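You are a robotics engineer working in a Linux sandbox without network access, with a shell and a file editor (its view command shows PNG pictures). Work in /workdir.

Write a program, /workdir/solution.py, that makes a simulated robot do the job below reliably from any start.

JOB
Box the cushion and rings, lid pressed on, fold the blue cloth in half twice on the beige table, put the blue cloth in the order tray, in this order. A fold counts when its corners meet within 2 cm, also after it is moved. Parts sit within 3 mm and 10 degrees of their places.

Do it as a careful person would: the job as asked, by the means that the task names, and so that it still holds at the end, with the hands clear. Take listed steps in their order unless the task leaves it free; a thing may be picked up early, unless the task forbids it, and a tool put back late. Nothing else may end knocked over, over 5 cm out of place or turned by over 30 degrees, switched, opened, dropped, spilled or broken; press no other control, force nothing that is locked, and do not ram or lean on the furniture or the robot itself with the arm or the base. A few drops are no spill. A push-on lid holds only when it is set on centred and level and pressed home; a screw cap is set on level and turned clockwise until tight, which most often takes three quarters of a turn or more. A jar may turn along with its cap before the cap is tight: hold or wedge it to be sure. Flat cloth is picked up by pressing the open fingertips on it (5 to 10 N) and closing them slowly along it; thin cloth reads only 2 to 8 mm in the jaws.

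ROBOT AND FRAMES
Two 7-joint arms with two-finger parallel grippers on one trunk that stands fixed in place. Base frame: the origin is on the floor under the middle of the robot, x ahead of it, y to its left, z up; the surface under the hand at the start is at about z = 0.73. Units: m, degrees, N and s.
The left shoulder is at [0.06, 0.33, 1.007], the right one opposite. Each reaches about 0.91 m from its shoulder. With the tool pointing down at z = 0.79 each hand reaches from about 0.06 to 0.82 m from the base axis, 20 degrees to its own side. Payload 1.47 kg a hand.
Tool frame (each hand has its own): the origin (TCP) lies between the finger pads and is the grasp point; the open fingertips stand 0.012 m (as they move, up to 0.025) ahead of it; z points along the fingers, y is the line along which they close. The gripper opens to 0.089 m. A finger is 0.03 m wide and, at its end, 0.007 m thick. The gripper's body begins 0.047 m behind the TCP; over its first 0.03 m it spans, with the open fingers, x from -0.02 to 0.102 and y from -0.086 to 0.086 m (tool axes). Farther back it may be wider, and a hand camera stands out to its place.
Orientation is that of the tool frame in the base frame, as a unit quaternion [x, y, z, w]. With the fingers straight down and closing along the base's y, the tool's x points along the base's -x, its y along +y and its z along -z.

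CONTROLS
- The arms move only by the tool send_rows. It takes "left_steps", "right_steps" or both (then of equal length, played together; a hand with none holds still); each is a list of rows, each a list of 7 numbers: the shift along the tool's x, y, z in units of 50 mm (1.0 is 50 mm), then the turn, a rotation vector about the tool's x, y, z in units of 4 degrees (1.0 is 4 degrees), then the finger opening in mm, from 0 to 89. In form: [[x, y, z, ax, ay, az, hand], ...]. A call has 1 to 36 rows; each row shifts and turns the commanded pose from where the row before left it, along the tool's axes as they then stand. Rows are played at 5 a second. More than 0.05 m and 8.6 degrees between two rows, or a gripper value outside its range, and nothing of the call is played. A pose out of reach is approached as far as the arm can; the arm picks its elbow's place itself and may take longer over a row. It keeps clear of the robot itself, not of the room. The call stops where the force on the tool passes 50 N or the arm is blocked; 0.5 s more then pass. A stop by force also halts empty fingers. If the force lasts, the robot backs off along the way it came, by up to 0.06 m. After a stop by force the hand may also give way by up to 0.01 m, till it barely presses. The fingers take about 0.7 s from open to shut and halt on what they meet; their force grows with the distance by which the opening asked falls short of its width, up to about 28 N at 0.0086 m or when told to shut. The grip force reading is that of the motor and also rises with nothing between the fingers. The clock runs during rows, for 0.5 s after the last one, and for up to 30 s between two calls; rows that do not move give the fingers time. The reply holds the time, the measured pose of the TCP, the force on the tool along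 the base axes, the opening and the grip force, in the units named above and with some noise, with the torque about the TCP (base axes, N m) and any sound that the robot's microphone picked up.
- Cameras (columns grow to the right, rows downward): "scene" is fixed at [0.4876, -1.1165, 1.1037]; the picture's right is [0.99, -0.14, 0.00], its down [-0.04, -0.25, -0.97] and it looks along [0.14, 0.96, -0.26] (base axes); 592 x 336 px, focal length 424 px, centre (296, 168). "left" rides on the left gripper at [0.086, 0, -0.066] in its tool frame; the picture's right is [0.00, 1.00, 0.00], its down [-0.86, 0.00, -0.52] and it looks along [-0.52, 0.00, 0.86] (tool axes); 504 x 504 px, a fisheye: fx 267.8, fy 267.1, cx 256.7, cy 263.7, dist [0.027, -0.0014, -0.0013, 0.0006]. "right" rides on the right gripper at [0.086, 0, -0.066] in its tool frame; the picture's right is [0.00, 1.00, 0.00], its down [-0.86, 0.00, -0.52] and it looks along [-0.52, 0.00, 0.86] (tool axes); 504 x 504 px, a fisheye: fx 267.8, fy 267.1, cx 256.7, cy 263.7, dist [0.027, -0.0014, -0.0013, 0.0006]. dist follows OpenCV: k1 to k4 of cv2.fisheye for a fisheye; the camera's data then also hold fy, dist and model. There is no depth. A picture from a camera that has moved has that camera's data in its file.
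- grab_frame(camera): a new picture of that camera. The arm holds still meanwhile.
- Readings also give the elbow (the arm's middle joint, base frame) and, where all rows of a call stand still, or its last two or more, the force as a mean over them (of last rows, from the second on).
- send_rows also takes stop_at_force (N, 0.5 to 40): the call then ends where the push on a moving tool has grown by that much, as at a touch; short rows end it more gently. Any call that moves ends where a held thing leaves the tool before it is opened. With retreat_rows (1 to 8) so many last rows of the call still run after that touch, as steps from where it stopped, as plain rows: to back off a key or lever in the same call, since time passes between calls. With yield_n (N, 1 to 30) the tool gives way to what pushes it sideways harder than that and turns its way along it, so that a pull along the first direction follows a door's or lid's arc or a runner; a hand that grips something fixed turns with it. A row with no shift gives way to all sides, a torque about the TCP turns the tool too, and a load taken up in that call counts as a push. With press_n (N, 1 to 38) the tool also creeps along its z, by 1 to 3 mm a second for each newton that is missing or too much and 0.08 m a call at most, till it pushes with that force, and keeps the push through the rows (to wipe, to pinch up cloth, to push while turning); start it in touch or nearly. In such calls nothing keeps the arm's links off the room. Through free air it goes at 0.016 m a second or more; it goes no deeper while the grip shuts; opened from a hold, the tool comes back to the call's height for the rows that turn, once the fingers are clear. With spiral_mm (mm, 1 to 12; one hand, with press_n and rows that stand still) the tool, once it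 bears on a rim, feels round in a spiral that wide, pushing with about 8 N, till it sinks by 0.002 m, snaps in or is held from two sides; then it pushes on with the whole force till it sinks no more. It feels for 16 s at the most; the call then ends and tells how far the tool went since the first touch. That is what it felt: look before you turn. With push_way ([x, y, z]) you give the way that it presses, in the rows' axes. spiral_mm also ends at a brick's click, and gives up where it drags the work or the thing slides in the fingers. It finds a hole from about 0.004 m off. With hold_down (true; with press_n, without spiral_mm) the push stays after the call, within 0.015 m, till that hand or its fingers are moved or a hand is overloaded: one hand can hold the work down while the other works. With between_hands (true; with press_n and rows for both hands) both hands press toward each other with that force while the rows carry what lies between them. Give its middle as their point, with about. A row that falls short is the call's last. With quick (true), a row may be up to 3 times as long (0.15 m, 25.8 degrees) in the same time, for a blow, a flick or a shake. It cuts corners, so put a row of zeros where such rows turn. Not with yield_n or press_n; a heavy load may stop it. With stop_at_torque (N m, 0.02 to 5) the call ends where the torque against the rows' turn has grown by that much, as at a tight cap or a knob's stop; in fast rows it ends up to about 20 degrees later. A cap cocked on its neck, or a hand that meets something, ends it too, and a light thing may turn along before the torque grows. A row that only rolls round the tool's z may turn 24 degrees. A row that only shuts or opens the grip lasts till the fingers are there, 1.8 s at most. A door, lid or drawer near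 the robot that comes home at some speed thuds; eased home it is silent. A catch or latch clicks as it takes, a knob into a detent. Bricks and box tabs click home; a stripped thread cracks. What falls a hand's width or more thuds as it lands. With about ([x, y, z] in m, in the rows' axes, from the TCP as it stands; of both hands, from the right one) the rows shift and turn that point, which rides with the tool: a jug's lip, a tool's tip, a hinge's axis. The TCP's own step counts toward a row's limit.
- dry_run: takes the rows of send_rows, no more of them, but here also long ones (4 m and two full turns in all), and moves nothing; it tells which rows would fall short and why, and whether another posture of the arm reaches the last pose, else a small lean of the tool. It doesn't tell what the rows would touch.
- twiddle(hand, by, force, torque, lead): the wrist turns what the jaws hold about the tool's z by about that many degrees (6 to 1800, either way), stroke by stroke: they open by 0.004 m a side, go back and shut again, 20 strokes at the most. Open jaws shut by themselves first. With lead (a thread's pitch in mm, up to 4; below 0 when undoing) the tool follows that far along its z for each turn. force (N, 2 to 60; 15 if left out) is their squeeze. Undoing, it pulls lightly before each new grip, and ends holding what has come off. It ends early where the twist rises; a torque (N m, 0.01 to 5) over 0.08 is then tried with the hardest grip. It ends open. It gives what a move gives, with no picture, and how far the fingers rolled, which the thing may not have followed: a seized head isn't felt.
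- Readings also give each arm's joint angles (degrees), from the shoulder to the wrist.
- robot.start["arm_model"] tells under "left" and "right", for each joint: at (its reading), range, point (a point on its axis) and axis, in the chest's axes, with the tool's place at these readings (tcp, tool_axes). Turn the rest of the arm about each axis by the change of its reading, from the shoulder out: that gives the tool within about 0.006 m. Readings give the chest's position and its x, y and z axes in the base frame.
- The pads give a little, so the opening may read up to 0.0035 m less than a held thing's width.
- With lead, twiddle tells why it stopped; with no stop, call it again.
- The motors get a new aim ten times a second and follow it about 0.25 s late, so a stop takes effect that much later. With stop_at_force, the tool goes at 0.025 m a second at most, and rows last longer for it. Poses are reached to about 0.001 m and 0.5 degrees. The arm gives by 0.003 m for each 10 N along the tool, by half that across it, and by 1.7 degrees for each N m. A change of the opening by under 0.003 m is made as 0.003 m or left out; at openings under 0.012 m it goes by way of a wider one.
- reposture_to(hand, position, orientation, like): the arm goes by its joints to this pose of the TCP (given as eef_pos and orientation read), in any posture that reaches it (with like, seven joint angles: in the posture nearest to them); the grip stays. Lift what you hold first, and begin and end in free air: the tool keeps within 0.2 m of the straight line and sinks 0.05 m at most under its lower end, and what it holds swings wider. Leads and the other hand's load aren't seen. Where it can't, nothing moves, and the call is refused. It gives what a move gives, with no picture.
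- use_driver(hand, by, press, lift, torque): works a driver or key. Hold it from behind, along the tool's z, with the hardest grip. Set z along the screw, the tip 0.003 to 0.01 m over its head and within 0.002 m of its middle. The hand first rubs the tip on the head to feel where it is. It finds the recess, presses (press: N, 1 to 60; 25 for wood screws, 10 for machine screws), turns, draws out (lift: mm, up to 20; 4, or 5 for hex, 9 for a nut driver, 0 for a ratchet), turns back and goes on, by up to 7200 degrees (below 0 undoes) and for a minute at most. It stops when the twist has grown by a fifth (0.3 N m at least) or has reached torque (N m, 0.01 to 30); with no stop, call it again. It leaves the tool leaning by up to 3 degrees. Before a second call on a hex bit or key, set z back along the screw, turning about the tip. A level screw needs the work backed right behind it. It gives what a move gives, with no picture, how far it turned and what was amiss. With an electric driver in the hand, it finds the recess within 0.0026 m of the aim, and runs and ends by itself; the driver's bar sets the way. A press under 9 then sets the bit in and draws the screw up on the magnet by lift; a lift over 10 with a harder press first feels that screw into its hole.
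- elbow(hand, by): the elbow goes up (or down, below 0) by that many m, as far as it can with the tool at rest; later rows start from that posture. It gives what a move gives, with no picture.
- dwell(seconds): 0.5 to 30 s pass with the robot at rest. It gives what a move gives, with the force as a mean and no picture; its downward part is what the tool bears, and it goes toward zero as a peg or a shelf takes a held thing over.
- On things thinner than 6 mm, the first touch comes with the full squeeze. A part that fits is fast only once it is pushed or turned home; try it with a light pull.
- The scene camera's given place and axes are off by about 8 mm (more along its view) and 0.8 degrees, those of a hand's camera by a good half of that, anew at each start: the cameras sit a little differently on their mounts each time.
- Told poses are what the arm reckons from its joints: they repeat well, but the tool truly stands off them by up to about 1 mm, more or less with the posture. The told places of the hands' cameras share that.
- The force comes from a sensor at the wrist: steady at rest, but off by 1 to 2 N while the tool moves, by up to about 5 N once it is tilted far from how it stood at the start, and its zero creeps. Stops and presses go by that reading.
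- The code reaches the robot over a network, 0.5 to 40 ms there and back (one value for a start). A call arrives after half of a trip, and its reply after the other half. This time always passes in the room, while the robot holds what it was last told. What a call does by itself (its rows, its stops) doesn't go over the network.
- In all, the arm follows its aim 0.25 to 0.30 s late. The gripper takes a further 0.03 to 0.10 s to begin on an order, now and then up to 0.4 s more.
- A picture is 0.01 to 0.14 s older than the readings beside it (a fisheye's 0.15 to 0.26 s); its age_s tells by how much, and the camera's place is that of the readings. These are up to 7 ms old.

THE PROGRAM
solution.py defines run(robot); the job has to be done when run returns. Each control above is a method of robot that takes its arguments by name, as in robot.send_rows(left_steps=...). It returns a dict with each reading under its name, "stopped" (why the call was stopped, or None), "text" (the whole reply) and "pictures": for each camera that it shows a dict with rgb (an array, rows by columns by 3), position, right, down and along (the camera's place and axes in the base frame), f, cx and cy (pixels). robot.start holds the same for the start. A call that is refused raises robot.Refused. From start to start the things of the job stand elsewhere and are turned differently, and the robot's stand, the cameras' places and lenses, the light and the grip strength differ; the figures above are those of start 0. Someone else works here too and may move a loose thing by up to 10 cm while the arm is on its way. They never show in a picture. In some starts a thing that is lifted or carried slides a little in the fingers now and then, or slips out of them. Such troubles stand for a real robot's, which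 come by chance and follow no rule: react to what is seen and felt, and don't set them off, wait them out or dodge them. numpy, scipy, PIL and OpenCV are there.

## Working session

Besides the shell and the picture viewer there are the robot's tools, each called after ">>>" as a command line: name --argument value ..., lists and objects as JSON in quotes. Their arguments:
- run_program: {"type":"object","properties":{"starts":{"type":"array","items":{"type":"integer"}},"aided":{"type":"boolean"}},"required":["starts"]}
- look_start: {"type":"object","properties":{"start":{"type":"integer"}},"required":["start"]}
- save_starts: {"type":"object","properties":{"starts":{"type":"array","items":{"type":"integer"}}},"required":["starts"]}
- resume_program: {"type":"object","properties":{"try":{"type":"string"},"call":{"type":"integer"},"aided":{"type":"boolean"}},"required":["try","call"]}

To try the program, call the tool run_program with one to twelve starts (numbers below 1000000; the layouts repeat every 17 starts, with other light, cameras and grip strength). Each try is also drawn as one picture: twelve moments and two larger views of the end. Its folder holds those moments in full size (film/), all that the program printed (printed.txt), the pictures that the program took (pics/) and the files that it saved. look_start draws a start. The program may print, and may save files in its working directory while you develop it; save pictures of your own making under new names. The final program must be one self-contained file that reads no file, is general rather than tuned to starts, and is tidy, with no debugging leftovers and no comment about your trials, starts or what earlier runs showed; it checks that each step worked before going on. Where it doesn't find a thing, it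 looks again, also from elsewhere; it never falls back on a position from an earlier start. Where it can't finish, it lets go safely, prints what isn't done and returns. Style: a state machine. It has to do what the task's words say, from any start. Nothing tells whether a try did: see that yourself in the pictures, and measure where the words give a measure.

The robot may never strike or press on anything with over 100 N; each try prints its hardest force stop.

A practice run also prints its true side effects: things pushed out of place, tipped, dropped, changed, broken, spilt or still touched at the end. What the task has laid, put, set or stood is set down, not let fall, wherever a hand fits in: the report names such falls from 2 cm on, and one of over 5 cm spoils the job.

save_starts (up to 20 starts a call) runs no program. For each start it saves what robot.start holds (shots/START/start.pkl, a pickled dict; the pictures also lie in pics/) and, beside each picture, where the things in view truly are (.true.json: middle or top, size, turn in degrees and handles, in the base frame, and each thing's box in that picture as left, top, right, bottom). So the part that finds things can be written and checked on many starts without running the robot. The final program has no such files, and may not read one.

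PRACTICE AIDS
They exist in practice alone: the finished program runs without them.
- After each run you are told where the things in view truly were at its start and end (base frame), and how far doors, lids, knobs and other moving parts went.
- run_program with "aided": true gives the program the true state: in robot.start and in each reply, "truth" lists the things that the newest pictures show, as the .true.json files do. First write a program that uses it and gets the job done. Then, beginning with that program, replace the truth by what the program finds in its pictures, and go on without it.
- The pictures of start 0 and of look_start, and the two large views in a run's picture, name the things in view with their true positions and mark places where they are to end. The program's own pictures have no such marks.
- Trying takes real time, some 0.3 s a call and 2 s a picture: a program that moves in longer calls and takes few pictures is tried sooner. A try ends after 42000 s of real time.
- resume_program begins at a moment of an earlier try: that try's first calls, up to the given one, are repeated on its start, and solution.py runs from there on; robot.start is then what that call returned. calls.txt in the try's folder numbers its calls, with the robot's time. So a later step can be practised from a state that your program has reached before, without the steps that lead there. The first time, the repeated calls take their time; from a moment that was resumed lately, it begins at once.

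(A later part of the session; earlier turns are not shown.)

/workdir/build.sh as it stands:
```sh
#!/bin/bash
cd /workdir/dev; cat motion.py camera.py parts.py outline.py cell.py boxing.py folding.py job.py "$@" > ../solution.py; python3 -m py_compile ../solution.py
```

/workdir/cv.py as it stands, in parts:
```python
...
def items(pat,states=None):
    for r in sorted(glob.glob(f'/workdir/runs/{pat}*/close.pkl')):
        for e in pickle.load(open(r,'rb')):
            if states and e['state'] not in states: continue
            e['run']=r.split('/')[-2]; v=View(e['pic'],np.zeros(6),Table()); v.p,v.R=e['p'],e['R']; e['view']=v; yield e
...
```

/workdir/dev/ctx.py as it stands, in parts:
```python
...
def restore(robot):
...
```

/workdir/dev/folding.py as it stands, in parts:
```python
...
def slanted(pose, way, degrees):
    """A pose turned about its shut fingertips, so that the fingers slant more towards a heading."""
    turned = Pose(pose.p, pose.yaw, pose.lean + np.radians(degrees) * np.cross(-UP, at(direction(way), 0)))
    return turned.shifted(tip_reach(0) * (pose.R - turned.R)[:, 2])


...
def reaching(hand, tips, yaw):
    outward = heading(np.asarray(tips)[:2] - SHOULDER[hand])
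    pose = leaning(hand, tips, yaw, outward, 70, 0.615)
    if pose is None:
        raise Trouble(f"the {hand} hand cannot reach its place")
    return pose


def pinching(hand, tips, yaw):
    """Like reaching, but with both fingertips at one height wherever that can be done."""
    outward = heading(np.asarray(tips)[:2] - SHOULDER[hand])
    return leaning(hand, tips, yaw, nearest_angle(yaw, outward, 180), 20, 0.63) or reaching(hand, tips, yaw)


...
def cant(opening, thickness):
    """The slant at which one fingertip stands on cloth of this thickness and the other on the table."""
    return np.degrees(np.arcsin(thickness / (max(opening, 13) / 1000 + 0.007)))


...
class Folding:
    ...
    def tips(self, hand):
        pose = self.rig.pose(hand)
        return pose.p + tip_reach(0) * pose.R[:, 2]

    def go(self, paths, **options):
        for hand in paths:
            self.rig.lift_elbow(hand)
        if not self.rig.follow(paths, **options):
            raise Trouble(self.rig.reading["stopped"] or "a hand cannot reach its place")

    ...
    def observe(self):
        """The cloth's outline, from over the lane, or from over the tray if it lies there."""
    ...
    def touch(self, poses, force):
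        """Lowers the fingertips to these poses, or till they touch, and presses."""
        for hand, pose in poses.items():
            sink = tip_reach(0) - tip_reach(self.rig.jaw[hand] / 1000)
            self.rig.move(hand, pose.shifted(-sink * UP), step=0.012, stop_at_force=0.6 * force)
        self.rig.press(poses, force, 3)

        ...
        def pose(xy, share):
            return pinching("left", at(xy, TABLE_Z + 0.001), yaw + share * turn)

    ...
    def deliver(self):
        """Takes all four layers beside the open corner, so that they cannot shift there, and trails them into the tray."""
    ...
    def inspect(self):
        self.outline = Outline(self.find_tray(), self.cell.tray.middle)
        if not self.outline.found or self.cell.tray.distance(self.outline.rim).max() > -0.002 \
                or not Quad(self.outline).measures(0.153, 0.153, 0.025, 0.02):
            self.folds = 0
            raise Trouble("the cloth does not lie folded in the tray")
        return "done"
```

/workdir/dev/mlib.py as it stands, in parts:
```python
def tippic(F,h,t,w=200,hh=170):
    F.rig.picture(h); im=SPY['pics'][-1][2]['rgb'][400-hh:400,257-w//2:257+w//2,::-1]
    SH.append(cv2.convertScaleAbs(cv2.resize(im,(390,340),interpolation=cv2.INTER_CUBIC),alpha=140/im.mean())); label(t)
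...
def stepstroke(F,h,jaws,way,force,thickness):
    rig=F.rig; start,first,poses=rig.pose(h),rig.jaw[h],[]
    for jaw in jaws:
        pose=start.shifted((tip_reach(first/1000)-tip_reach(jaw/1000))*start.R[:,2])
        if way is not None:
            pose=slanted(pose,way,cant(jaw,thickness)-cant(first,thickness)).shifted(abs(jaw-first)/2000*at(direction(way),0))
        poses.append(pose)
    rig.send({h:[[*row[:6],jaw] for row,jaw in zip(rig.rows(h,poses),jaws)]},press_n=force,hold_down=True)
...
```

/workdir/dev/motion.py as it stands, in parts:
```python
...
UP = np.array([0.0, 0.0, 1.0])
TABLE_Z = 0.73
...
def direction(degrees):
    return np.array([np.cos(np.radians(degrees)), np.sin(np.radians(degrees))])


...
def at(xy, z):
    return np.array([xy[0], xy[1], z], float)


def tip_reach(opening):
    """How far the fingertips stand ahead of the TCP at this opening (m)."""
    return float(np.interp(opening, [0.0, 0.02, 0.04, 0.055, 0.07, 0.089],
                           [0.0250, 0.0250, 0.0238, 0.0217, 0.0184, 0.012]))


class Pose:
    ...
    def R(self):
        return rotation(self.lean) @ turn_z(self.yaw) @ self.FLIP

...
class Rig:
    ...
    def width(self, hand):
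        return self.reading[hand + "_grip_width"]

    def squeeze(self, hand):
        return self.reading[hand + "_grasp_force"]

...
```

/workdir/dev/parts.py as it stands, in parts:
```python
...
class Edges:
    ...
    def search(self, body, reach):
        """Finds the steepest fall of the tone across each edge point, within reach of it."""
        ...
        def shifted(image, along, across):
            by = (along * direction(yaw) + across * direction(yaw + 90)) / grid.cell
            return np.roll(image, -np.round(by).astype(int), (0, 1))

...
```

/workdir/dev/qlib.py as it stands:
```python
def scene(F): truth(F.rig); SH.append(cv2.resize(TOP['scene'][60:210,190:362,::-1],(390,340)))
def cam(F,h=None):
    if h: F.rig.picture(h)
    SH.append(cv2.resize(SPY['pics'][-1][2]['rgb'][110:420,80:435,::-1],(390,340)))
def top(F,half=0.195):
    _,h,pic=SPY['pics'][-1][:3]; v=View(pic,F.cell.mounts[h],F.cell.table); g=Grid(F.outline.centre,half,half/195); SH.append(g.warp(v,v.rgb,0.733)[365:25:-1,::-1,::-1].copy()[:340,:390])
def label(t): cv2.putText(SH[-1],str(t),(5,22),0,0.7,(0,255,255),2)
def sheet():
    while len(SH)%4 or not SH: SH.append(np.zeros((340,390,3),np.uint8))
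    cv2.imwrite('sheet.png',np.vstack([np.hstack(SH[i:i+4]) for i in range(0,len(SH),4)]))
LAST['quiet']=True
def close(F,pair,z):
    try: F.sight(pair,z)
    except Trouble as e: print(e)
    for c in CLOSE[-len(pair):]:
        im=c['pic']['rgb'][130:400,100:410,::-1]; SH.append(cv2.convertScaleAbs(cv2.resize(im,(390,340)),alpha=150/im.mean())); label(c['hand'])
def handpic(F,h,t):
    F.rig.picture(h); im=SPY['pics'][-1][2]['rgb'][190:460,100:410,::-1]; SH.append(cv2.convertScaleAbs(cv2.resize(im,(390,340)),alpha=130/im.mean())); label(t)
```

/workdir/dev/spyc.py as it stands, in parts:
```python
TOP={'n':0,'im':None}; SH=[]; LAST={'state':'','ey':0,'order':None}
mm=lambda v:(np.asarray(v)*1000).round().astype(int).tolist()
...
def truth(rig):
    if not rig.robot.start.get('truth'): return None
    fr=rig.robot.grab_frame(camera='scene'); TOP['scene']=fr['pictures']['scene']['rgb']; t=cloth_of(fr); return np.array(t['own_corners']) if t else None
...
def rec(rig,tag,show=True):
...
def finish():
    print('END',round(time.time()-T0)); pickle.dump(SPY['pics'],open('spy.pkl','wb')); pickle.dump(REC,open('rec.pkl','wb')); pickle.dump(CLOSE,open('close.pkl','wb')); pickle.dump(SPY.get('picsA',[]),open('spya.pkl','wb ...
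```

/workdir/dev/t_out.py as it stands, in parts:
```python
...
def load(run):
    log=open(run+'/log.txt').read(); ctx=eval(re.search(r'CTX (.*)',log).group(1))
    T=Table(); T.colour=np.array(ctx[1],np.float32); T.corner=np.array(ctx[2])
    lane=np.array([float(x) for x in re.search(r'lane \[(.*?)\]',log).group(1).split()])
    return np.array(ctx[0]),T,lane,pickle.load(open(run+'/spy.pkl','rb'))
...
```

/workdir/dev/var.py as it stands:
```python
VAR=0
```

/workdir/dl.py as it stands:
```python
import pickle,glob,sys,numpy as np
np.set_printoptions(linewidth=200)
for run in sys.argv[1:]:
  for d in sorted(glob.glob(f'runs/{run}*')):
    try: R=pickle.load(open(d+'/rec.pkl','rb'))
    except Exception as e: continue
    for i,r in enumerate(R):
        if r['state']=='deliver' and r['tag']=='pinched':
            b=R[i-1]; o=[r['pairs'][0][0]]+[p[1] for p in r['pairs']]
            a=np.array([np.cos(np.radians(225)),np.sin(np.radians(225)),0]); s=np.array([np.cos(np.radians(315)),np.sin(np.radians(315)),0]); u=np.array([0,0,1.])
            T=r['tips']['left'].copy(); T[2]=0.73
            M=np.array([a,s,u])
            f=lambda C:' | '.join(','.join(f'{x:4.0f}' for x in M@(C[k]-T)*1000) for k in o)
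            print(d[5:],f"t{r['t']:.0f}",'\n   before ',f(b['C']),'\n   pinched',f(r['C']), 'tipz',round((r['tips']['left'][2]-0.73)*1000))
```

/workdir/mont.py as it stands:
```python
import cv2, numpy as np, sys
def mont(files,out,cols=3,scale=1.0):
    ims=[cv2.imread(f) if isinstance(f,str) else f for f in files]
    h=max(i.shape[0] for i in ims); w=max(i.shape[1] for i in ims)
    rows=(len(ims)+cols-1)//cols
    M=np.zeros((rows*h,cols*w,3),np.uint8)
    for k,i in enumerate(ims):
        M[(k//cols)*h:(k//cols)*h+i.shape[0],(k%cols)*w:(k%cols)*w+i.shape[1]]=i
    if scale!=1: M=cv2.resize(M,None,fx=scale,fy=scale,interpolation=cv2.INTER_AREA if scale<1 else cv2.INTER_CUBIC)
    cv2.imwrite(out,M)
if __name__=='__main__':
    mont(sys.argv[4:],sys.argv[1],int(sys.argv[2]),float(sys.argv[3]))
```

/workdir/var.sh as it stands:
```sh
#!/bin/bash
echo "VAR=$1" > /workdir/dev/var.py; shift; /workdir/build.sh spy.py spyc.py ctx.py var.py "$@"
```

View /workdir/runs/100_start74/sheet.png

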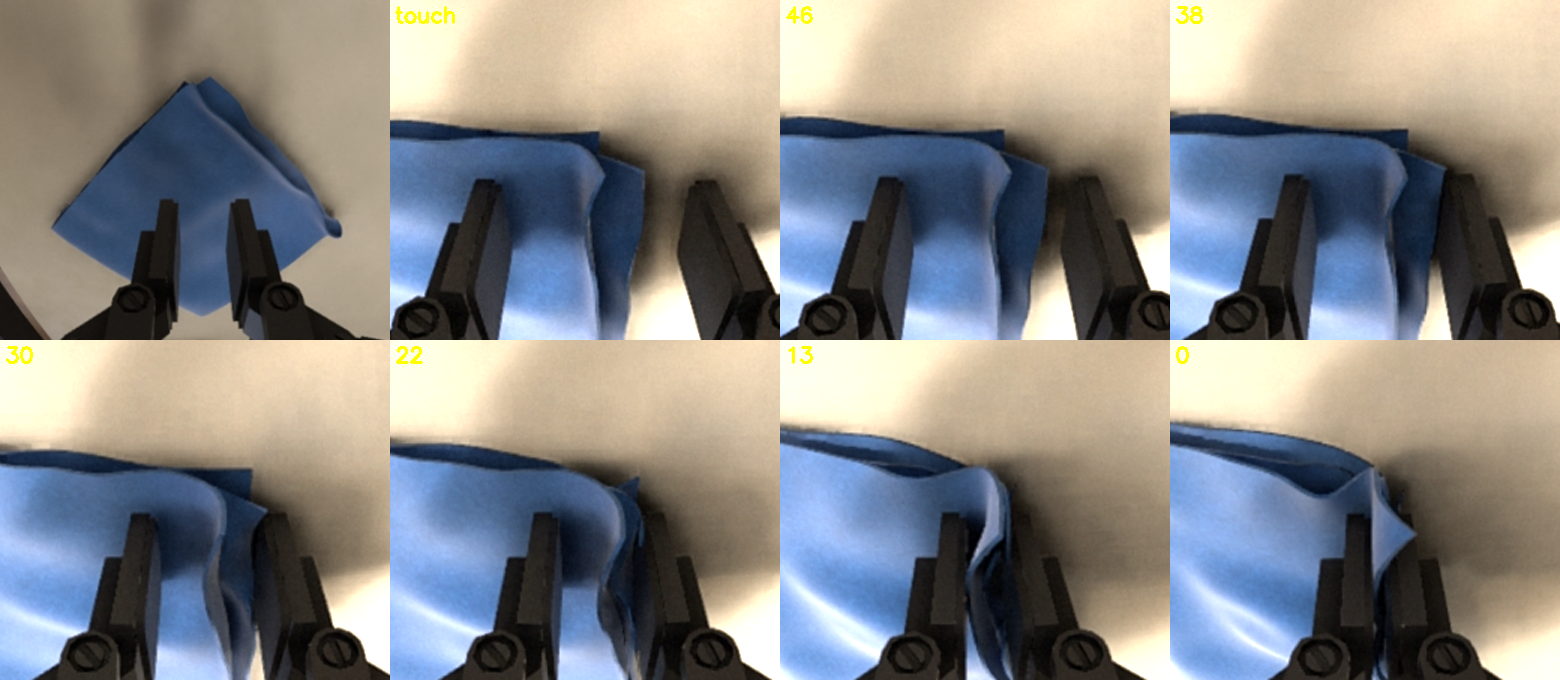

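```bash
cd /workdir && cat > dev/q24.py <<'EOF'
def lay4(F,h,t,way=225):
    C=truth(F.rig); o=LAST['order']; M=np.array([at(direction(way),0),at(direction(way+90),0),UP])
    print('          ',t,' | '.join(','.join(f'{x:4.0f}' for x in M@(C[k]-LAST['O'])*1000) for k in o),' tips',mm(M@(F.tips(h)-LAST['O'])))
def note(F,h,t):
    rig=F.rig; p=rig.pose(h); w=rig.width(h); M=p.R.T@np.array(rig.reading[h+'_moment']); f=p.R.T@rig.force(h)
    tip=p.p+tip_reach(w)*p.R[:,2]; y=(M[0]+tip_reach(w)*f[1])/min(f[2],-1); c=np.arcsin(p.R[2,1])
    print(f"       {t} w{w*1000:.1f} G{rig.squeeze(h):.0f} zs{(tip[2]+(w+.007)/2*np.sin(c)-TABLE_Z)*1000:.1f} zp{(tip[2]-(w+.007)/2*np.sin(c)-TABLE_Z)*1000:.1f} cant{np.degrees(c):.1f} Fy{f[1]:.1f} Fz{f[2]:.1f} sweeper{0.5+y/(w+0.007):.2f}")
def run(robot):
    job=restore(robot); F=job.folding; rig=F.rig; F.calibrated=True; F.open_way=225; h='left'
    try:
        corner=np.array(VAR['corner']); LAST['order']=VAR['order']; LAST['O']=at(corner,TABLE_Z)
        op,th,force,bite=VAR['op'],VAR['th'],VAR['force'],VAR['bite']; way=225
        edge=corner+VAR.get('inset',F.INSET)*direction(315)
        xy=edge+(bite-op/2000)*direction(way)
        down=slanted(pinching(h,at(xy,TABLE_Z+0.001),315),way,cant(op,th))
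        F.go({h:[reaching(h,at(xy,F.CLEAR_Z),315),down.shifted(0.03*UP)]},jaw=op)
        lay4(F,h,'before')
        F.touch({h:down},force); note(F,h,'touch'); lay4(F,h,'')
        J=[*np.linspace(op,13,round((op-13)/4)+1)[1:],0,0]
        for jaws in np.array_split(J[:-2],4)+[J[-2:]]:
            stepstroke(F,h,list(jaws),way,force,th); note(F,h,round(jaws[-1])); lay4(F,h,''); tippic(F,h,round(jaws[-1]),260,220)
        p=rig.pose(h)
        F.go({h:[p.shifted(0.015*UP)]},step=0.008,rest=1); lay4(F,h,'lift'); tippic(F,h,'lift',260,220)
        F.go({h:[reaching(h,at(edge+(bite+0.01)*direction(225),TABLE_Z+0.05),315)]},step=0.012,rest=2); lay4(F,h,'up'); note(F,h,'up'); tippic(F,h,'up',260,220); scene(F)
    except Trouble as e: print('TROUBLE',e)
    finally: sheet(); finish()
EOF
./var.sh "dict(corner=[0.4531, 0.2003],order=[3,2,1,0],op=54,th=0.004,force=22,bite=0.044)" qlib.py mlib.py q24.py
```

```text
(no output)
```

>>> resume_program --try "100_start74" --call 390 --aided true

```text
start 74: the program ran to its end; ended at 667 s after 28 calls; force stops 0; side effects: care cloth is still touched; picture: runs/101_start74/film.png
truly, at the start (base frame, m): ring box middle [0.279, -0.35, 0.746], turned -136.0 degrees; ring cushion middle [0.51, -0.154, 0.747], turned 5.0 degrees; copper ring middle [0.422, -0.285, 0.75], turned 96.0 degrees; copper ring middle [0.625, -0.269, 0.741], turned 15.0 degrees; copper ring middle [0.642, -0.191, 0.741], turned 126.0 degrees; ring box lid middle [0.486, -0.357, 0.752], turned 169.0 degrees; blue cloth middle [0.421, 0.054, 0.745], its own corners [[0.494, -0.011, 0.731], [0.436, 0.084, 0.731], [0.286, 0.116, 0.739], [0.498, 0.039, 0.731]], 27% lying open; beige table top [0.646, 0.102, 0.73], turned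 90.0 degrees; order tray top [0.442, 0.418, 0.734], turned -122.0 degrees; grey work board middle [0.379, -0.242, 0.737], turned -85.0 degrees
truly, at the end (base frame, m): ring box middle [0.64, -0.34, 0.738], turned 180.0 degrees; ring box lid middle [0.64, -0.34, 0.762], turned 180.0 degrees; blue cloth middle [0.446, 0.088, 0.75], its own corners [[0.413, 0.164, 0.808], [0.422, 0.157, 0.784], [0.425, 0.154, 0.781], [0.436, 0.19, 0.739]], 24% lying open; beige table top [0.646, 0.102, 0.73], turned 90.0 degrees; order tray middle [0.442, 0.418, 0.744], turned -122.0 degrees; grey work board middle [0.379, -0.242, 0.737], turned -85.0 degrees
```

```bash
cd /workdir; cut -c1-200 runs/101_start74/log.txt | grep -v CTX
```

```text
lane [0.3333 0.066 ] tray [0.448 0.414] [0.119 0.119] 58.5
           before   16,  -1,   1 |    8,  11,   1 |    5,   6,   7 |   10,   0,  16  tips [16, 28, 30]
       touch w56.8 G6 zs0.1 zp4.1 cant-3.6 Fy-1.6 Fz-17.8 sweeper0.47
              14,   1,   1 |    6,  11,   3 |    2,   8,   8 |   12,   2,  18  tips [16, 30, -2]
       42 w44.4 G6 zs0.6 zp3.9 cant-3.6 Fy5.6 Fz-20.8 sweeper0.78
               7,   2,   1 |   -0,  14,   3 |   -4,   9,   7 |    5,   4,  18  tips [16, 31, 0]
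       29 w31.6 G5 zs0.9 zp4.3 cant-5.1 Fy7.6 Fz-22.1 sweeper0.83
               6,   4,   1 |    7,  15,   2 |    5,  10,   5 |   19,   5,  31  tips [21, 32, 2]
       21 w22.4 G4 zs0.8 zp4.3 cant-6.9 Fy6.4 Fz-20.5 sweeper0.77
              14,   8,   1 |   17,  18,   2 |   15,  14,   4 |   27,   3,  30  tips [25, 33, 2]
       13 w14.0 G5 zs0.7 zp4.6 cant-10.8 Fy1.5 Fz-22.1 sweeper0.54
              22,   8,   1 |   26,  19,   2 |   25,  14,   5 |   22,   5,  31  tips [31, 33, 3]
       0 w6.9 G19 zs1.5 zp4.2 cant-11.3 Fy0.3 Fz-20.4 sweeper0.10
              34,   9,   1 |   37,  19,   3 |   36,  14,   6 |   35,   2,  30  tips [40, 34, 3]
           lift   37,   4,   6 |   44,  13,   8 |   43,   9,  11 |   37,  -3,  34  tips [45, 28, 7]
           up   19,  -5,   9 |   53,  13,  51 |   53,   9,  54 |   54,  -3,  78  tips [54, 28, 50]
       up w4.1 G28 zs50.0 zp50.0 cant-0.2 Fy-0.3 Fz0.1 sweeper-4.62
END 113
```

```bash
cd /workdir && cat > dev/q25.py <<'EOF'
def run(robot):
    job=restore(robot); F=job.folding; rig=F.rig; F.calibrated=True; F.open_way=225; h='left'
    for k,v in VAR.get('set',{}).items(): setattr(F,k,v)
    LAST['state']='deliver'; LAST['quiet']=False
    try:
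        if 'corner' in VAR:
            F.find_tray=lambda:None; F.face_tray=lambda p:np.array(VAR['corner']); F.open_way=90
            TOP['im']=np.zeros((480,520,3),np.uint8); TOP['c']=F.lane
        else: F.outline=F.observe()
        for n in ('check_layers','drop','iron','pat'):
            def w(n=n,f=getattr(F,n)):
                def g(*a,**k):
                    tippic(F,h,n,260,220); return f(*a,**k)
                setattr(F,n,g)
            w()
        F.deliver(); tippic(F,h,'end',260,220); del F.find_tray; F.inspect(); top(F,0.12)
    except Trouble as e: print('TROUBLE',e)
    finally: sheet(); finish()
EOF
./var.sh "dict(corner=[0.4531, 0.2003],set=dict(BITE=0.058))" qlib.py mlib.py q25.py
```

```text
(no output)
```

>>> resume_program --try "100_start74" --call 390 --aided true

```text
start 74: the program ran to its end; ended at 685 s after 28 calls; force stops 0; side effects: none; picture: runs/102_start74/film.png
truly, at the start (base frame, m): ring box middle [0.279, -0.35, 0.746], turned -136.0 degrees; ring cushion middle [0.51, -0.154, 0.747], turned 5.0 degrees; copper ring middle [0.422, -0.285, 0.75], turned 96.0 degrees; copper ring middle [0.625, -0.269, 0.741], turned 15.0 degrees; copper ring middle [0.642, -0.191, 0.741], turned 126.0 degrees; ring box lid middle [0.486, -0.357, 0.752], turned 169.0 degrees; blue cloth middle [0.421, 0.054, 0.745], its own corners [[0.494, -0.011, 0.731], [0.436, 0.084, 0.731], [0.286, 0.116, 0.739], [0.498, 0.039, 0.731]], 27% lying open; beige table top [0.646, 0.102, 0.73], turned 90.0 degrees; order tray top [0.442, 0.418, 0.734], turned -122.0 degrees; grey work board middle [0.379, -0.242, 0.737], turned -85.0 degrees
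truly, at the end (base frame, m): ring box middle [0.64, -0.34, 0.738], turned 180.0 degrees; ring box lid middle [0.64, -0.34, 0.762], turned 180.0 degrees; blue cloth middle [0.467, 0.166, 0.739], its own corners [[0.486, 0.163, 0.752], [0.465, 0.156, 0.753], [0.458, 0.15, 0.755], [0.425, 0.142, 0.765]], 20% lying open; beige table top [0.646, 0.102, 0.73], turned 90.0 degrees; order tray middle [0.442, 0.418, 0.744], turned -122.0 degrees; grey work board middle [0.379, -0.242, 0.737], turned -85.0 degrees
```

```bash
cd /workdir; cut -c1-200 runs/102_start74/log.txt | grep -v CTX; python3 dl.py 102
```

```text
lane [0.3333 0.066 ] tray [0.448 0.414] [0.119 0.119] 58.5
 646.7   delive before   -8,12,0 -11,7,6 -6,1,15 XY 14 3D 18
 657.8   delive pinched  2,9,4 1,6,5 -2,-1,46 XY 11 3D 46
 657.8 pinch l 10.4mm 24N
 669.2   delive dropped  -8,1,0 -6,3,2 -40,17,26 XY 43 3D 50
 684.9   delive ironed   -29,18,-10 -38,19,-12 -58,29,-13 XY 65 3D 66
TROUBLE a layer stayed behind
END 129
102_start74 t658 
   before   -42, -28,   1 |  -50, -16,   1 |  -54, -21,   7 |  -48, -27,  16 
   pinched   -7, -25,  12 |   -5, -16,  16 |   -6, -20,  17 |   -9, -26,  58 tipz 13
```

View /workdir/runs/102_start74/sheet.png

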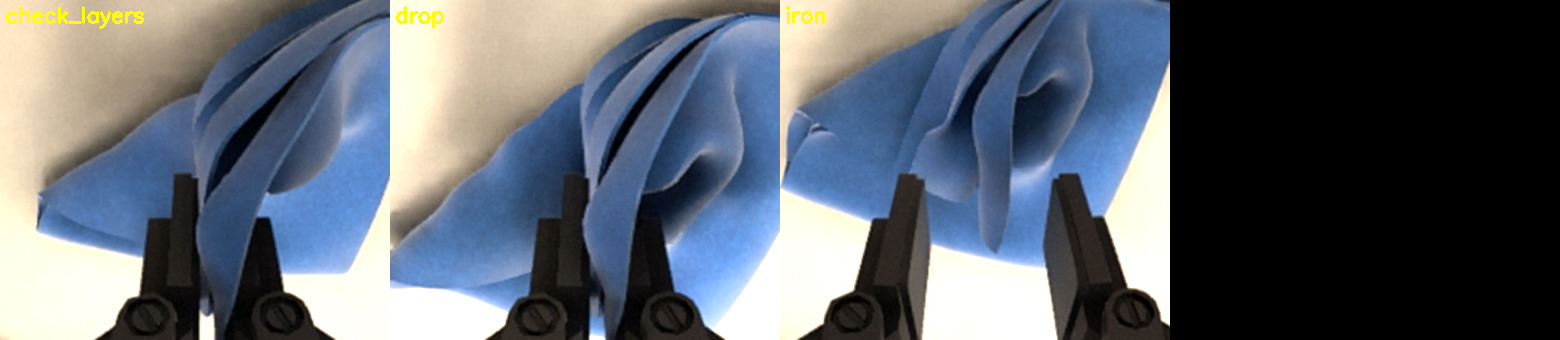

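```bash
cd /workdir && sed -i "s/F.open_way=90$/F.open_way=90; F.withdraw({h:reaching(h,at(np.array(VAR['corner'])-(0,0.055),TABLE_Z+0.1),280)},jaw=20)/" dev/q25.py && ./var.sh "dict(corner=[0.4531, 0.2003],set=dict(BITE=0.058))" qlib.py mlib.py q25.py
```

```text
(no output)
```

>>> resume_program --try "100_start74" --call 390 --aided true

```text
start 74: the program ran to its end; ended at 700 s after 43 calls; force stops 0; side effects: none; picture: runs/103_start74/film.png
truly, at the start (base frame, m): ring box middle [0.279, -0.35, 0.746], turned -136.0 degrees; ring cushion middle [0.51, -0.154, 0.747], turned 5.0 degrees; copper ring middle [0.422, -0.285, 0.75], turned 96.0 degrees; copper ring middle [0.625, -0.269, 0.741], turned 15.0 degrees; copper ring middle [0.642, -0.191, 0.741], turned 126.0 degrees; ring box lid middle [0.486, -0.357, 0.752], turned 169.0 degrees; blue cloth middle [0.421, 0.054, 0.745], its own corners [[0.494, -0.011, 0.731], [0.436, 0.084, 0.731], [0.286, 0.116, 0.739], [0.498, 0.039, 0.731]], 27% lying open; beige table top [0.646, 0.102, 0.73], turned 90.0 degrees; order tray top [0.442, 0.418, 0.734], turned -122.0 degrees; grey work board middle [0.379, -0.242, 0.737], turned -85.0 degrees
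truly, at the end (base frame, m): ring box middle [0.64, -0.34, 0.738], turned 180.0 degrees; ring box lid middle [0.64, -0.34, 0.762], turned 180.0 degrees; blue cloth middle [0.43, 0.395, 0.74], its own corners [[0.41, 0.506, 0.744], [0.415, 0.505, 0.736], [0.419, 0.492, 0.735], [0.407, 0.491, 0.735]], 27% lying open; beige table top [0.646, 0.102, 0.73], turned 90.0 degrees; order tray top [0.442, 0.418, 0.734], turned -122.0 degrees; order tray middle [0.442, 0.418, 0.744], turned -122.0 degrees; grey work board middle [0.379, -0.242, 0.737], turned -85.0 degrees
```

```bash
cd /workdir; cut -c1-200 runs/103_start74/log.txt | grep -v CTX; python3 dl.py 103
```

```text
lane [0.3333 0.066 ] tray [0.448 0.414] [0.119 0.119] 58.5
 652.1   delive before   -8,12,0 -11,7,6 -6,1,15 XY 14 3D 18
 662.9   delive pinched  1,10,3 1,7,3 -2,-2,42 XY 13 3D 42
 662.9 pinch l 9.7mm 25N
 674.5   delive dropped  -2,11,-1 -13,5,-1 -16,-3,16 XY 19 3D 26
 685.5   delive ironed   -7,9,0 -16,-1,0 -14,-5,12 XY 16 3D 20
 694.0   delive ironed   -7,10,0 -16,-1,1 -14,-5,9 XY 17 3D 19
 694.0   delive final    -7,10,0 -16,-1,1 -14,-5,9 XY 17 3D 19
 699.9 inspect top1 cover 0.30 true [18, 9, 14, 12] quad [160, 167, 164, 163] flaw 9 in tray -0.003
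END 137
103_start74 t663 
   before   -42, -29,   1 |  -50, -17,   1 |  -53, -22,   7 |  -47, -28,  16 
   pinched   -6, -26,  15 |   -5, -16,  18 |   -5, -19,  18 |   -9, -28,  57 tipz 13
```

View /workdir/runs/103_start74/sheet.png

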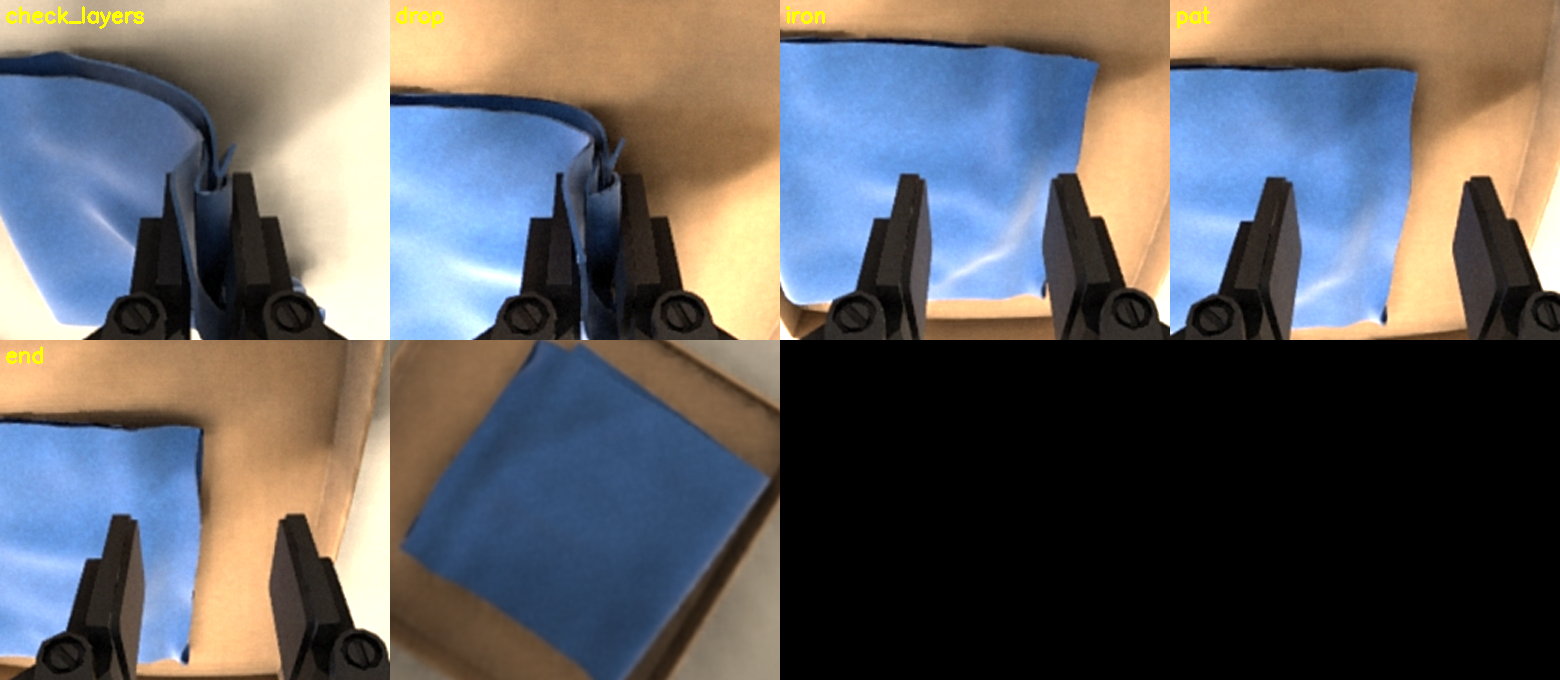

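```bash
cd /workdir; cat sum.py; cat tops2.py
```

```text
import sys,glob,re
for d in sorted(glob.glob(f'runs/{sys.argv[1]}*'),key=lambda d:int(d.split('start')[1])):
    try: L=open(d+'/log.txt').read()
    except: continue
    A,_,B=L.partition('\nlane\n'); out=[]
    tr=[x[:38] for x in re.findall(r'trouble: (.*)',A)]
    for l in B.split('\n'):
        l=re.sub(r'^ *[\d.]+ +','',l)
        if l in('draw out','open','turn out','smooth','turn over','first fold','turn strip','second fold','deliver'): out.append({'draw out':'D','open':'o','turn out':'U','smooth':'s','turn over':'T','first fold':'\n   F1','second fold':'\n   F2','turn strip':'R','deliver':'\n   DL'}[l])
        elif l.startswith('observe'): m=re.search(r'cover (\S+)',l); q=re.search(r'flaw (\d+)',l); out.append((m.group(1)[1:] if m and m.group(1)[0]=='0' else m.group(1) if m else 'none')+(f'/{q.group(1)}' if q else ''))
        elif 'trouble' in l: out.append('!'+l.split('trouble: ')[1][:18]+'!')
        elif 'ironed' in l:
            x=re.sub(r' slid \S+( -?\d+,-?\d+)?','',l.split('ironed')[1].strip())
            if out[-1].startswith('['): out.pop()
            out.append('['+x+']')
        elif 'final' in l: out.append('{'+l.split('final')[1].strip()+'}')
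        elif l.startswith('pinch') and ('F2' in out[-1] or 'DL' in out[-1]): out.append('w'+l.split()[-2][:-2])
        elif l.startswith(('done','not done')): out.append(l[:30])
    s=' '.join(out); n=int(sys.argv[2]) if len(sys.argv)>2 else 420
    print(d.split('start')[1],*tr[:4],s[:n].replace('\n  ','|'), '...' if len(s)>n else '')
# usage: tops2.py scale cols run... : top pictures of runs in sequence
import sys,glob,cv2,numpy as np
from mont import mont
F=[]
for r in sys.argv[3:]:
    r,_,rng=r.partition(':'); l=sorted(glob.glob(f'runs/{r}/top*.png'))
    if rng: a,b=rng.split('-'); l=l[int(a)-1:int(b)]
    l=[cv2.imread(f) for f in l]; cv2.putText(l[0],r.split('_')[-1],(5,45),0,0.8,(0,255,0),2); F+=l
mont(F,'v/a.png',int(sys.argv[2]),float(sys.argv[1]))
```

```bash
cd /workdir && for d in runs/099_start*; do echo -n "${d:14}: "; grep -E "^(draw out|open|turn out|smooth|turn over|first fold|turn strip|second fold|deliver|inspect|done|  trouble)" $d/log.txt | sed -e 's/draw out/D/;s/^open/o/;s/turn out/O/;s/smooth/s/;s/turn over/T/;s/first fold/F1/;s/turn strip/t/;s/second fold/F2/;s/deliver/DL/;s/inspect/i/;s/  trouble: TRUTH.*/X/;s/  trouble:.*/!/' | tr '\n' ' ' ; echo; done
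```

```text
70: D o o T F1 t F2 X D ! D o D o D o D o o D o o o D o o D o o o D o o ! o D o o D o o o T s T F1 ! 
71: D o o T s T s T s T s T s T s O ! T s T s T s T s T s T s T s T s 
72: ! D o o O s F1 t F2 DL i done 
73: D o o o D ! D o o o D o o ! o ! o T F1 t X D ! D o o o D o o o D ! D o o T s T s T s T s T s T s T s F1 t X D o o o ! 
74: D o o ! o O F1 t F2 DL ! DL ! DL ! DL ! DL ! DL i ! D o o o D o o o D o o o D o o o D o o o D o o o D o o o D o o ! 
75: D o o O s T s T F1 t F2 DL i ! D o o o D o o o D o D o o o D ! D o D o o O O O O D o o o ! o T ! 
76: D o o o D o o o D o o ! o ! o O O T s T s T s T F1 t F2 X D o o O s T F1 t F2 DL ! DL i X D ! D o o o D o ! 
77: D o o ! o O ! O ! O ! O ! O ! O ! O ! D o o O s F1 t X D ! D o D o D o D ! D o o o D o o o D o o o D o o o D o o ! 
78: D o o O s O T F1 t F2 DL ! DL ! D o D o ! o D o o o D o o o D o o o D o o o O T F1 t F2 DL i done 
79: D o o D o o T F1 t F2 X D o o o D o o D o o D o o O s F1 t X D o o ! o D ! D ! D o o o O T s T F1 ! s F1 ! 
80: ! D o o o O ! D ! D o o D ! D o D ! D o o o D ! D o o o D o D o o ! o D ! D o o o D ! D o o o D ! D o o T F1 t F2 ! 
81: D o o O s F1 t F2 DL i X D ! D o D o D o o ! o D o O O O T F1 ! s T s F1 t F2 DL i done 
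```

```bash
cd /workdir && for s in 70 79 76 81; do echo == $s; grep -n -E "first_ |second |delive |sight|pinch l.*r |slide|TRUTH" runs/099_start$s/log.txt | awk '/first_/{f=1} f{print} /TRUTH/{exit}' | cut -d: -f2- | cut -c1-130 | head -26; done
```

```text
== 70
 408.4   first_ dropped  -4,5,3 9,1,14 slid 3,-4 2,-1
 423.8   first_ ironed   -4,4,4 9,1,14 slid 4,-5 3,-1
 437.3   first_ ironed   -9,2,6 2,4,12 slid 1,-7 -17,-2
 447.7   first_ ironed   -8,3,7 3,4,12 slid -2,-7 -17,-2
       slide 10:-3,-8,7 23:-4,3,12 -> 10:-4,-7,8 23:-3,3,12
second fold
 501.0 sight right -4,-1 -1,-4
 509.4 sight right -2,-6 2,1
 522.9   second pinched  -4,4,12 271,11,20 271,20,16 slid 12,3
 522.9 pinch l 2.6mm 26N r 2.9mm 26N
 536.1   second dropped  -3,-1,6 -28,11,10 -15,28,6 slid 12,2
 551.1   second ironed   -3,-2,5 -30,10,7 -18,20,7 slid 11,2 XY 32 3D 32
 561.5   second ironed   -3,-2,4 -30,9,7 -18,19,5 slid 11,1 XY 31 3D 32
  trouble: TRUTH square
== 79
 520.5   first_ dropped  -12,10,-3 -2,3,2 slid 0,1 0,-5
 534.8   first_ ironed   -11,8,-3 0,3,0 slid -1,1 0,-5
 548.8   first_ ironed   -11,8,-3 0,3,0 slid 1,1 0,-4
 559.7   first_ ironed   -14,9,-2 0,4,0 slid 1,1 0,-5
       slide 03:-4,0,0 30:4,0,0 21:8,14,2 -> 03:-4,1,0 30:4,-1,0 21:3,11,1
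second fold
 622.7 sight right -5,2 -1,1
 631.2 sight right 3,-3 0,-14
 646.4   second pinched  4,-1,0 281,-1,3 288,-14,25 slid 3,3
 646.4 pinch l 8.4mm 27N r 7.1mm 26N
 663.3   second dropped  4,0,0 9,31,16 -2,10,12 slid 3,-1
 677.4   second ironed   5,0,0 5,24,13 -3,10,10 slid 3,-1 XY 25 3D 28
 688.1   second ironed   5,0,-1 3,22,11 -2,8,9 slid 3,0 XY 22 3D 25
  trouble: TRUTH square
== 76
1048.7   first_ dropped  -7,12,23 20,-5,1 slid -12,3 3,-2
1062.7   first_ ironed   -13,10,14 21,-4,1 slid -11,3 5,-2
1076.4   first_ ironed   -14,9,13 14,0,7 slid -11,2 6,-1
1086.5   first_ ironed   -12,9,11 15,-2,7 slid -12,4 5,-1
       slide 30:-9,-12,11 21:2,15,7 -> 30:-4,-9,13 21:2,14,7
second fold
1132.1 sight right -5,-1 -7,-15
1136.2 sight right 1,0 5,9
1150.2   second pinched  3,15,7 269,-20,20 269,-10,-5 slid 6,14
1150.2 pinch l 2.4mm 27N r 3.1mm 28N
1161.0   second dropped  1,16,2 -13,-16,-4 11,0,21 slid 3,12
1174.8   second ironed   6,17,1 -14,-17,-2 -5,-11,20 slid -2,13 XY 39 3D 40
1185.3   second ironed   7,16,0 -14,-18,-2 -5,-12,18 slid -2,13 XY 40 3D 40
  trouble: TRUTH square
== 81
 439.9   first_ dropped  19,-2,22 -3,-7,7 slid 4,2 -7,0
 454.1   first_ ironed   16,-2,22 -3,-7,7 slid 5,3 -9,0
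 468.1   first_ ironed   7,-2,13 -3,-6,6 slid 5,3 -12,1
 478.5   first_ ironed   9,-4,13 -3,-7,5 slid 5,4 -14,2
       slide 03:7,-2,5 12:3,9,13 -> 03:7,-3,5 12:4,10,13
second fold
 531.8 sight right 0,-1 -7,2
 541.1 sight right 3,1 -1,-9
 556.8   second pinched  7,-3,5 278,-6,16 271,-9,10 slid 1,4
 556.8 pinch l 9.9mm 26N r 6.8mm 10N
 569.5   second dropped  7,-3,2 -2,9,14 7,8,14 slid 0,3
 584.9   second ironed   7,-3,2 -9,9,7 -2,5,5 slid 0,2 XY 20 3D 21
 595.7   second ironed   6,-3,2 -9,10,6 -3,5,5 slid -1,2 XY 20 3D 20
       slide 01:6,-1,5 02:13,0,6 03:-6,-2,2 12:8,1,1 31:12,1,3  -> 01:6,-3,4 02:14,1,6 03:-4,-3,2 12:8,4,2 31:10,0,2 
 646.4 sight left 8,8 12,11 2,11 -6,7
 646.4   delive before   5,-1,2 -11,9,6 -2,6,4 XY 18 3D 19
 655.9   delive pinched  1,1,1 -1,7,15 -4,7,27 XY 8 3D 28
 667.1   delive dropped  -7,-7,4 -25,2,5 -19,1,9 XY 25 3D 25
 679.1   delive ironed   -7,-6,3 -26,3,4 -20,2,10 XY 26 3D 26
 686.7   delive ironed   -7,-6,3 -27,2,4 -22,1,8 XY 27 3D 27
 686.7   delive final    -7,-6,3 -27,2,4 -22,1,8 XY 27 3D 27
  trouble: TRUTH tray
```

```bash
cd /workdir && cat > f2.py <<'EOF'
import pickle,glob,sys,numpy as np,re
for run in sys.argv[1:]:
  for d in sorted(glob.glob(f'runs/{run}*')):
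    try: R=pickle.load(open(d+'/rec.pkl','rb'))
    except Exception as e: continue
    L=open(d+'/log.txt').read()
    for i,r in enumerate(R):
        if r['state']=='second_fold' and r['tag']=='pinched':
            b=R[i-1]; o=[r['pairs'][0][0]]+[p[1] for p in r['pairs']]
            S=[x for x in R[i:i+8] if x['state']=='second_fold']
            ld=[x for x in S if x['tag']=='landed']; dr=[x for x in S if x['tag']=='dropped']; ir=[x for x in S if x['tag']=='ironed']
            if not ir: continue
            m=re.search(rf"{r['t']:.1f} pinch l (\S+)mm \S+ r (\S+)mm",L); w=m.group(1)+'/'+m.group(2) if m else ''
            mm=lambda v:','.join(f'{x*1000:.0f}' for x in v)
            T=r['tips']['right']; ld=ld[0]; TL=ld['tips']['right']; e=ir[min(1,len(ir)-1)]['C']
            print(f"{d[5:8]}_{d.split('start')[1]:3}{w:9} flap L3 {mm(b['C'][o[2],:1]-T[:1])} L4 {mm(b['C'][o[3],:1]-T[:1])} slid {mm((r['C']-b['C'])[o[0],:2]):6} held L3 {mm(r['C'][o[2]]-T):11} L4 {mm(r['C'][o[3]]-T):11} land L3 {mm(ld['C'][o[2]]-TL):11} L4 {mm(ld['C'][o[3]]-TL):11} end-tips L1 {mm((e[o[0]]-TL)[:2]):8} L3 {mm((e[o[2]]-TL)[:2]):8} L4 {mm((e[o[3]]-TL)[:2])}")
EOF
python3 f2.py 097 098 099
```

```text
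097_58 2.4/4.4   flap L3 28 L4 22 slid 7,6    held L3 3,-4,-6     L4 0,-23,16    land L3 4,-4,-5     L4 -4,-22,16   end-tips L1 -15,-26  L3 -22,-13  L4 -34,-28
097_59 9.9/3.2   flap L3 21 L4 30 slid 2,1    held L3 -6,-26,25   L4 1,-24,-1    land L3 -6,-26,25   L4 1,-24,-1    end-tips L1 -279,-23 L3 22,-34   L4 29,-32
097_59 8.4/3.2   flap L3 27 L4 34 slid 3,2    held L3 -6,-30,28   L4 1,-25,1     land L3 -6,-30,28   L4 1,-25,1     end-tips L1 -275,-16 L3 29,-32   L4 33,-31
097_59 6.0/8.0   flap L3 27 L4 31 slid 7,-2   held L3 -6,-32,24   L4 1,-23,20    land L3 -21,-24,22  L4 -7,-22,20   end-tips L1 -25,-37  L3 -40,-32  L4 -35,-29
097_62 1.9/3.4   flap L3 32 L4 25 slid 2,-2   held L3 1,-6,7      L4 -1,-24,-0   land L3 1,-6,7      L4 -1,-24,-0   end-tips L1 -266,-11 L3 50,5     L4 36,-18
097_62 1.9/9.5   flap L3 42 L4 28 slid 0,2    held L3 3,-6,-1     L4 3,-26,-1    land L3 3,-5,1      L4 143,80,-15  end-tips L1 -42,-40  L3 -61,4    L4 113,85
097_64 9.7/4.0   flap L3 27 L4 34 slid 4,2    held L3 -4,-25,28   L4 2,-26,4     land L3 -11,-26,24  L4 1,-25,4     end-tips L1 -36,-29  L3 -42,-28  L4 -33,-25
097_65 4.5/4.5   flap L3 29 L4 24 slid 5,2    held L3 8,-29,14    L4 1,-28,3     land L3 3,-29,16    L4 1,-28,2     end-tips L1 -27,-40  L3 -39,-33  L4 -26,-37
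097_66 2.0/7.6   flap L3 24 L4 27 slid 2,1    held L3 8,-33,-0    L4 13,-24,4    land L3 8,-32,1     L4 10,-24,7    end-tips L1 -35,-42  L3 -27,-38  L4 -38,-36
097_67 4.1/3.5   flap L3 24 L4 29 slid 3,2    held L3 -6,-26,27   L4 8,-35,0     land L3 -15,-27,23  L4 8,-35,3     end-tips L1 -31,-35  L3 -43,-33  L4 -39,-35
097_68 3.3/6.3   flap L3 29 L4 24 slid 16,10  held L3 2,-8,2      L4 -0,-20,-2   land L3 1,-9,3      L4 1,-20,-2    end-tips L1 -19,-24  L3 -47,-6   L4 -25,-23
097_69 1.9/8.3   flap L3 31 L4 26 slid 2,2    held L3 7,-25,-1    L4 -2,-24,26   land L3 80,3,-7     L4 -11,-26,20  end-tips L1 -33,-15  L3 84,1     L4 -24,-28
099_70 2.6/2.9   flap L3 28 L4 32 slid 12,3   held L3 2,-15,12    L4 2,-6,8      land L3 -4,-12,15   L4 -2,-4,9     end-tips L1 -15,-34  L3 -45,-25  L4 -33,-15
099_72 10.4/9.2  flap L3 29 L4 29 slid 0,4    held L3 6,-22,23    L4 8,-28,-0    land L3 -3,-22,23   L4 7,-29,2     end-tips L1 -42,-24  L3 -47,-24  L4 -38,-31
099_74 3.6/4.1   flap L3 20 L4 30 slid 2,5    held L3 4,-15,25    L4 1,-26,3     land L3 -5,-14,25   L4 -0,-26,4    end-tips L1 -24,-32  L3 -37,-25  L4 -30,-31
099_75 6.5/7.9   flap L3 28 L4 28 slid 2,6    held L3 10,-30,12   L4 7,-28,0     land L3 5,-30,15    L4 7,-28,2     end-tips L1 -29,-24  L3 -39,-26  L4 -30,-27
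099_76 2.4/3.1   flap L3 25 L4 29 slid 6,14   held L3 1,-35,26    L4 1,-25,1     land L3 -9,-34,24   L4 1,-25,1     end-tips L1 -26,-20  L3 -40,-38  L4 -31,-32
099_76 9.9/8.5   flap L3 29 L4 24 slid 2,1    held L3 4,-17,22    L4 -10,-17,27  land L3 -5,-16,23   L4 -13,-25,25  end-tips L1 -26,-17  L3 -35,-27  L4 -39,-26
099_78 7.0/8.6   flap L3 16 L4 28 slid 3,6    held L3 9,-22,7     L4 5,-16,12    land L3 5,-26,13    L4 0,-17,13    end-tips L1 -31,-24  L3 -28,-25  L4 -31,-24
099_78 10.1/2.7  flap L3 20 L4 27 slid 2,3    held L3 -4,-29,22   L4 14,-22,10   land L3 -11,-28,20  L4 10,-21,15   end-tips L1 -26,-36  L3 -31,-37  L4 -27,-33
099_79 8.4/7.1   flap L3 28 L4 25 slid 3,3    held L3 2,-13,0     L4 9,-26,22    land L3 3,-11,-0    L4 0,-26,25    end-tips L1 -27,-34  L3 -24,-12  L4 -29,-26
099_80 10.4/2.8  flap L3 30 L4 23 slid 3,4    held L3 1,-22,6     L4 0,-24,7     land L3 -1,-22,7    L4 -2,-24,7    end-tips L1 -42,-33  L3 -49,-27  L4 -38,-34
099_81 9.9/6.8   flap L3 30 L4 26 slid 1,4    held L3 6,-20,12    L4 -1,-23,6    land L3 2,-19,14    L4 -1,-22,6    end-tips L1 -32,-30  L3 -41,-20  L4 -35,-25
099_81 4.4/4.8   flap L3 19 L4 27 slid 1,1    held L3 8,-17,16    L4 -1,-29,-1   land L3 2,-19,17    L4 -1,-29,-2   end-tips L1 -38,-34  L3 -42,-21  L4 -35,-31
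```

```bash
cd /workdir && python3 tops2.py 0.5 6 099_start71:1-12 099_start76:14-25 
```

```text
(no output)
```

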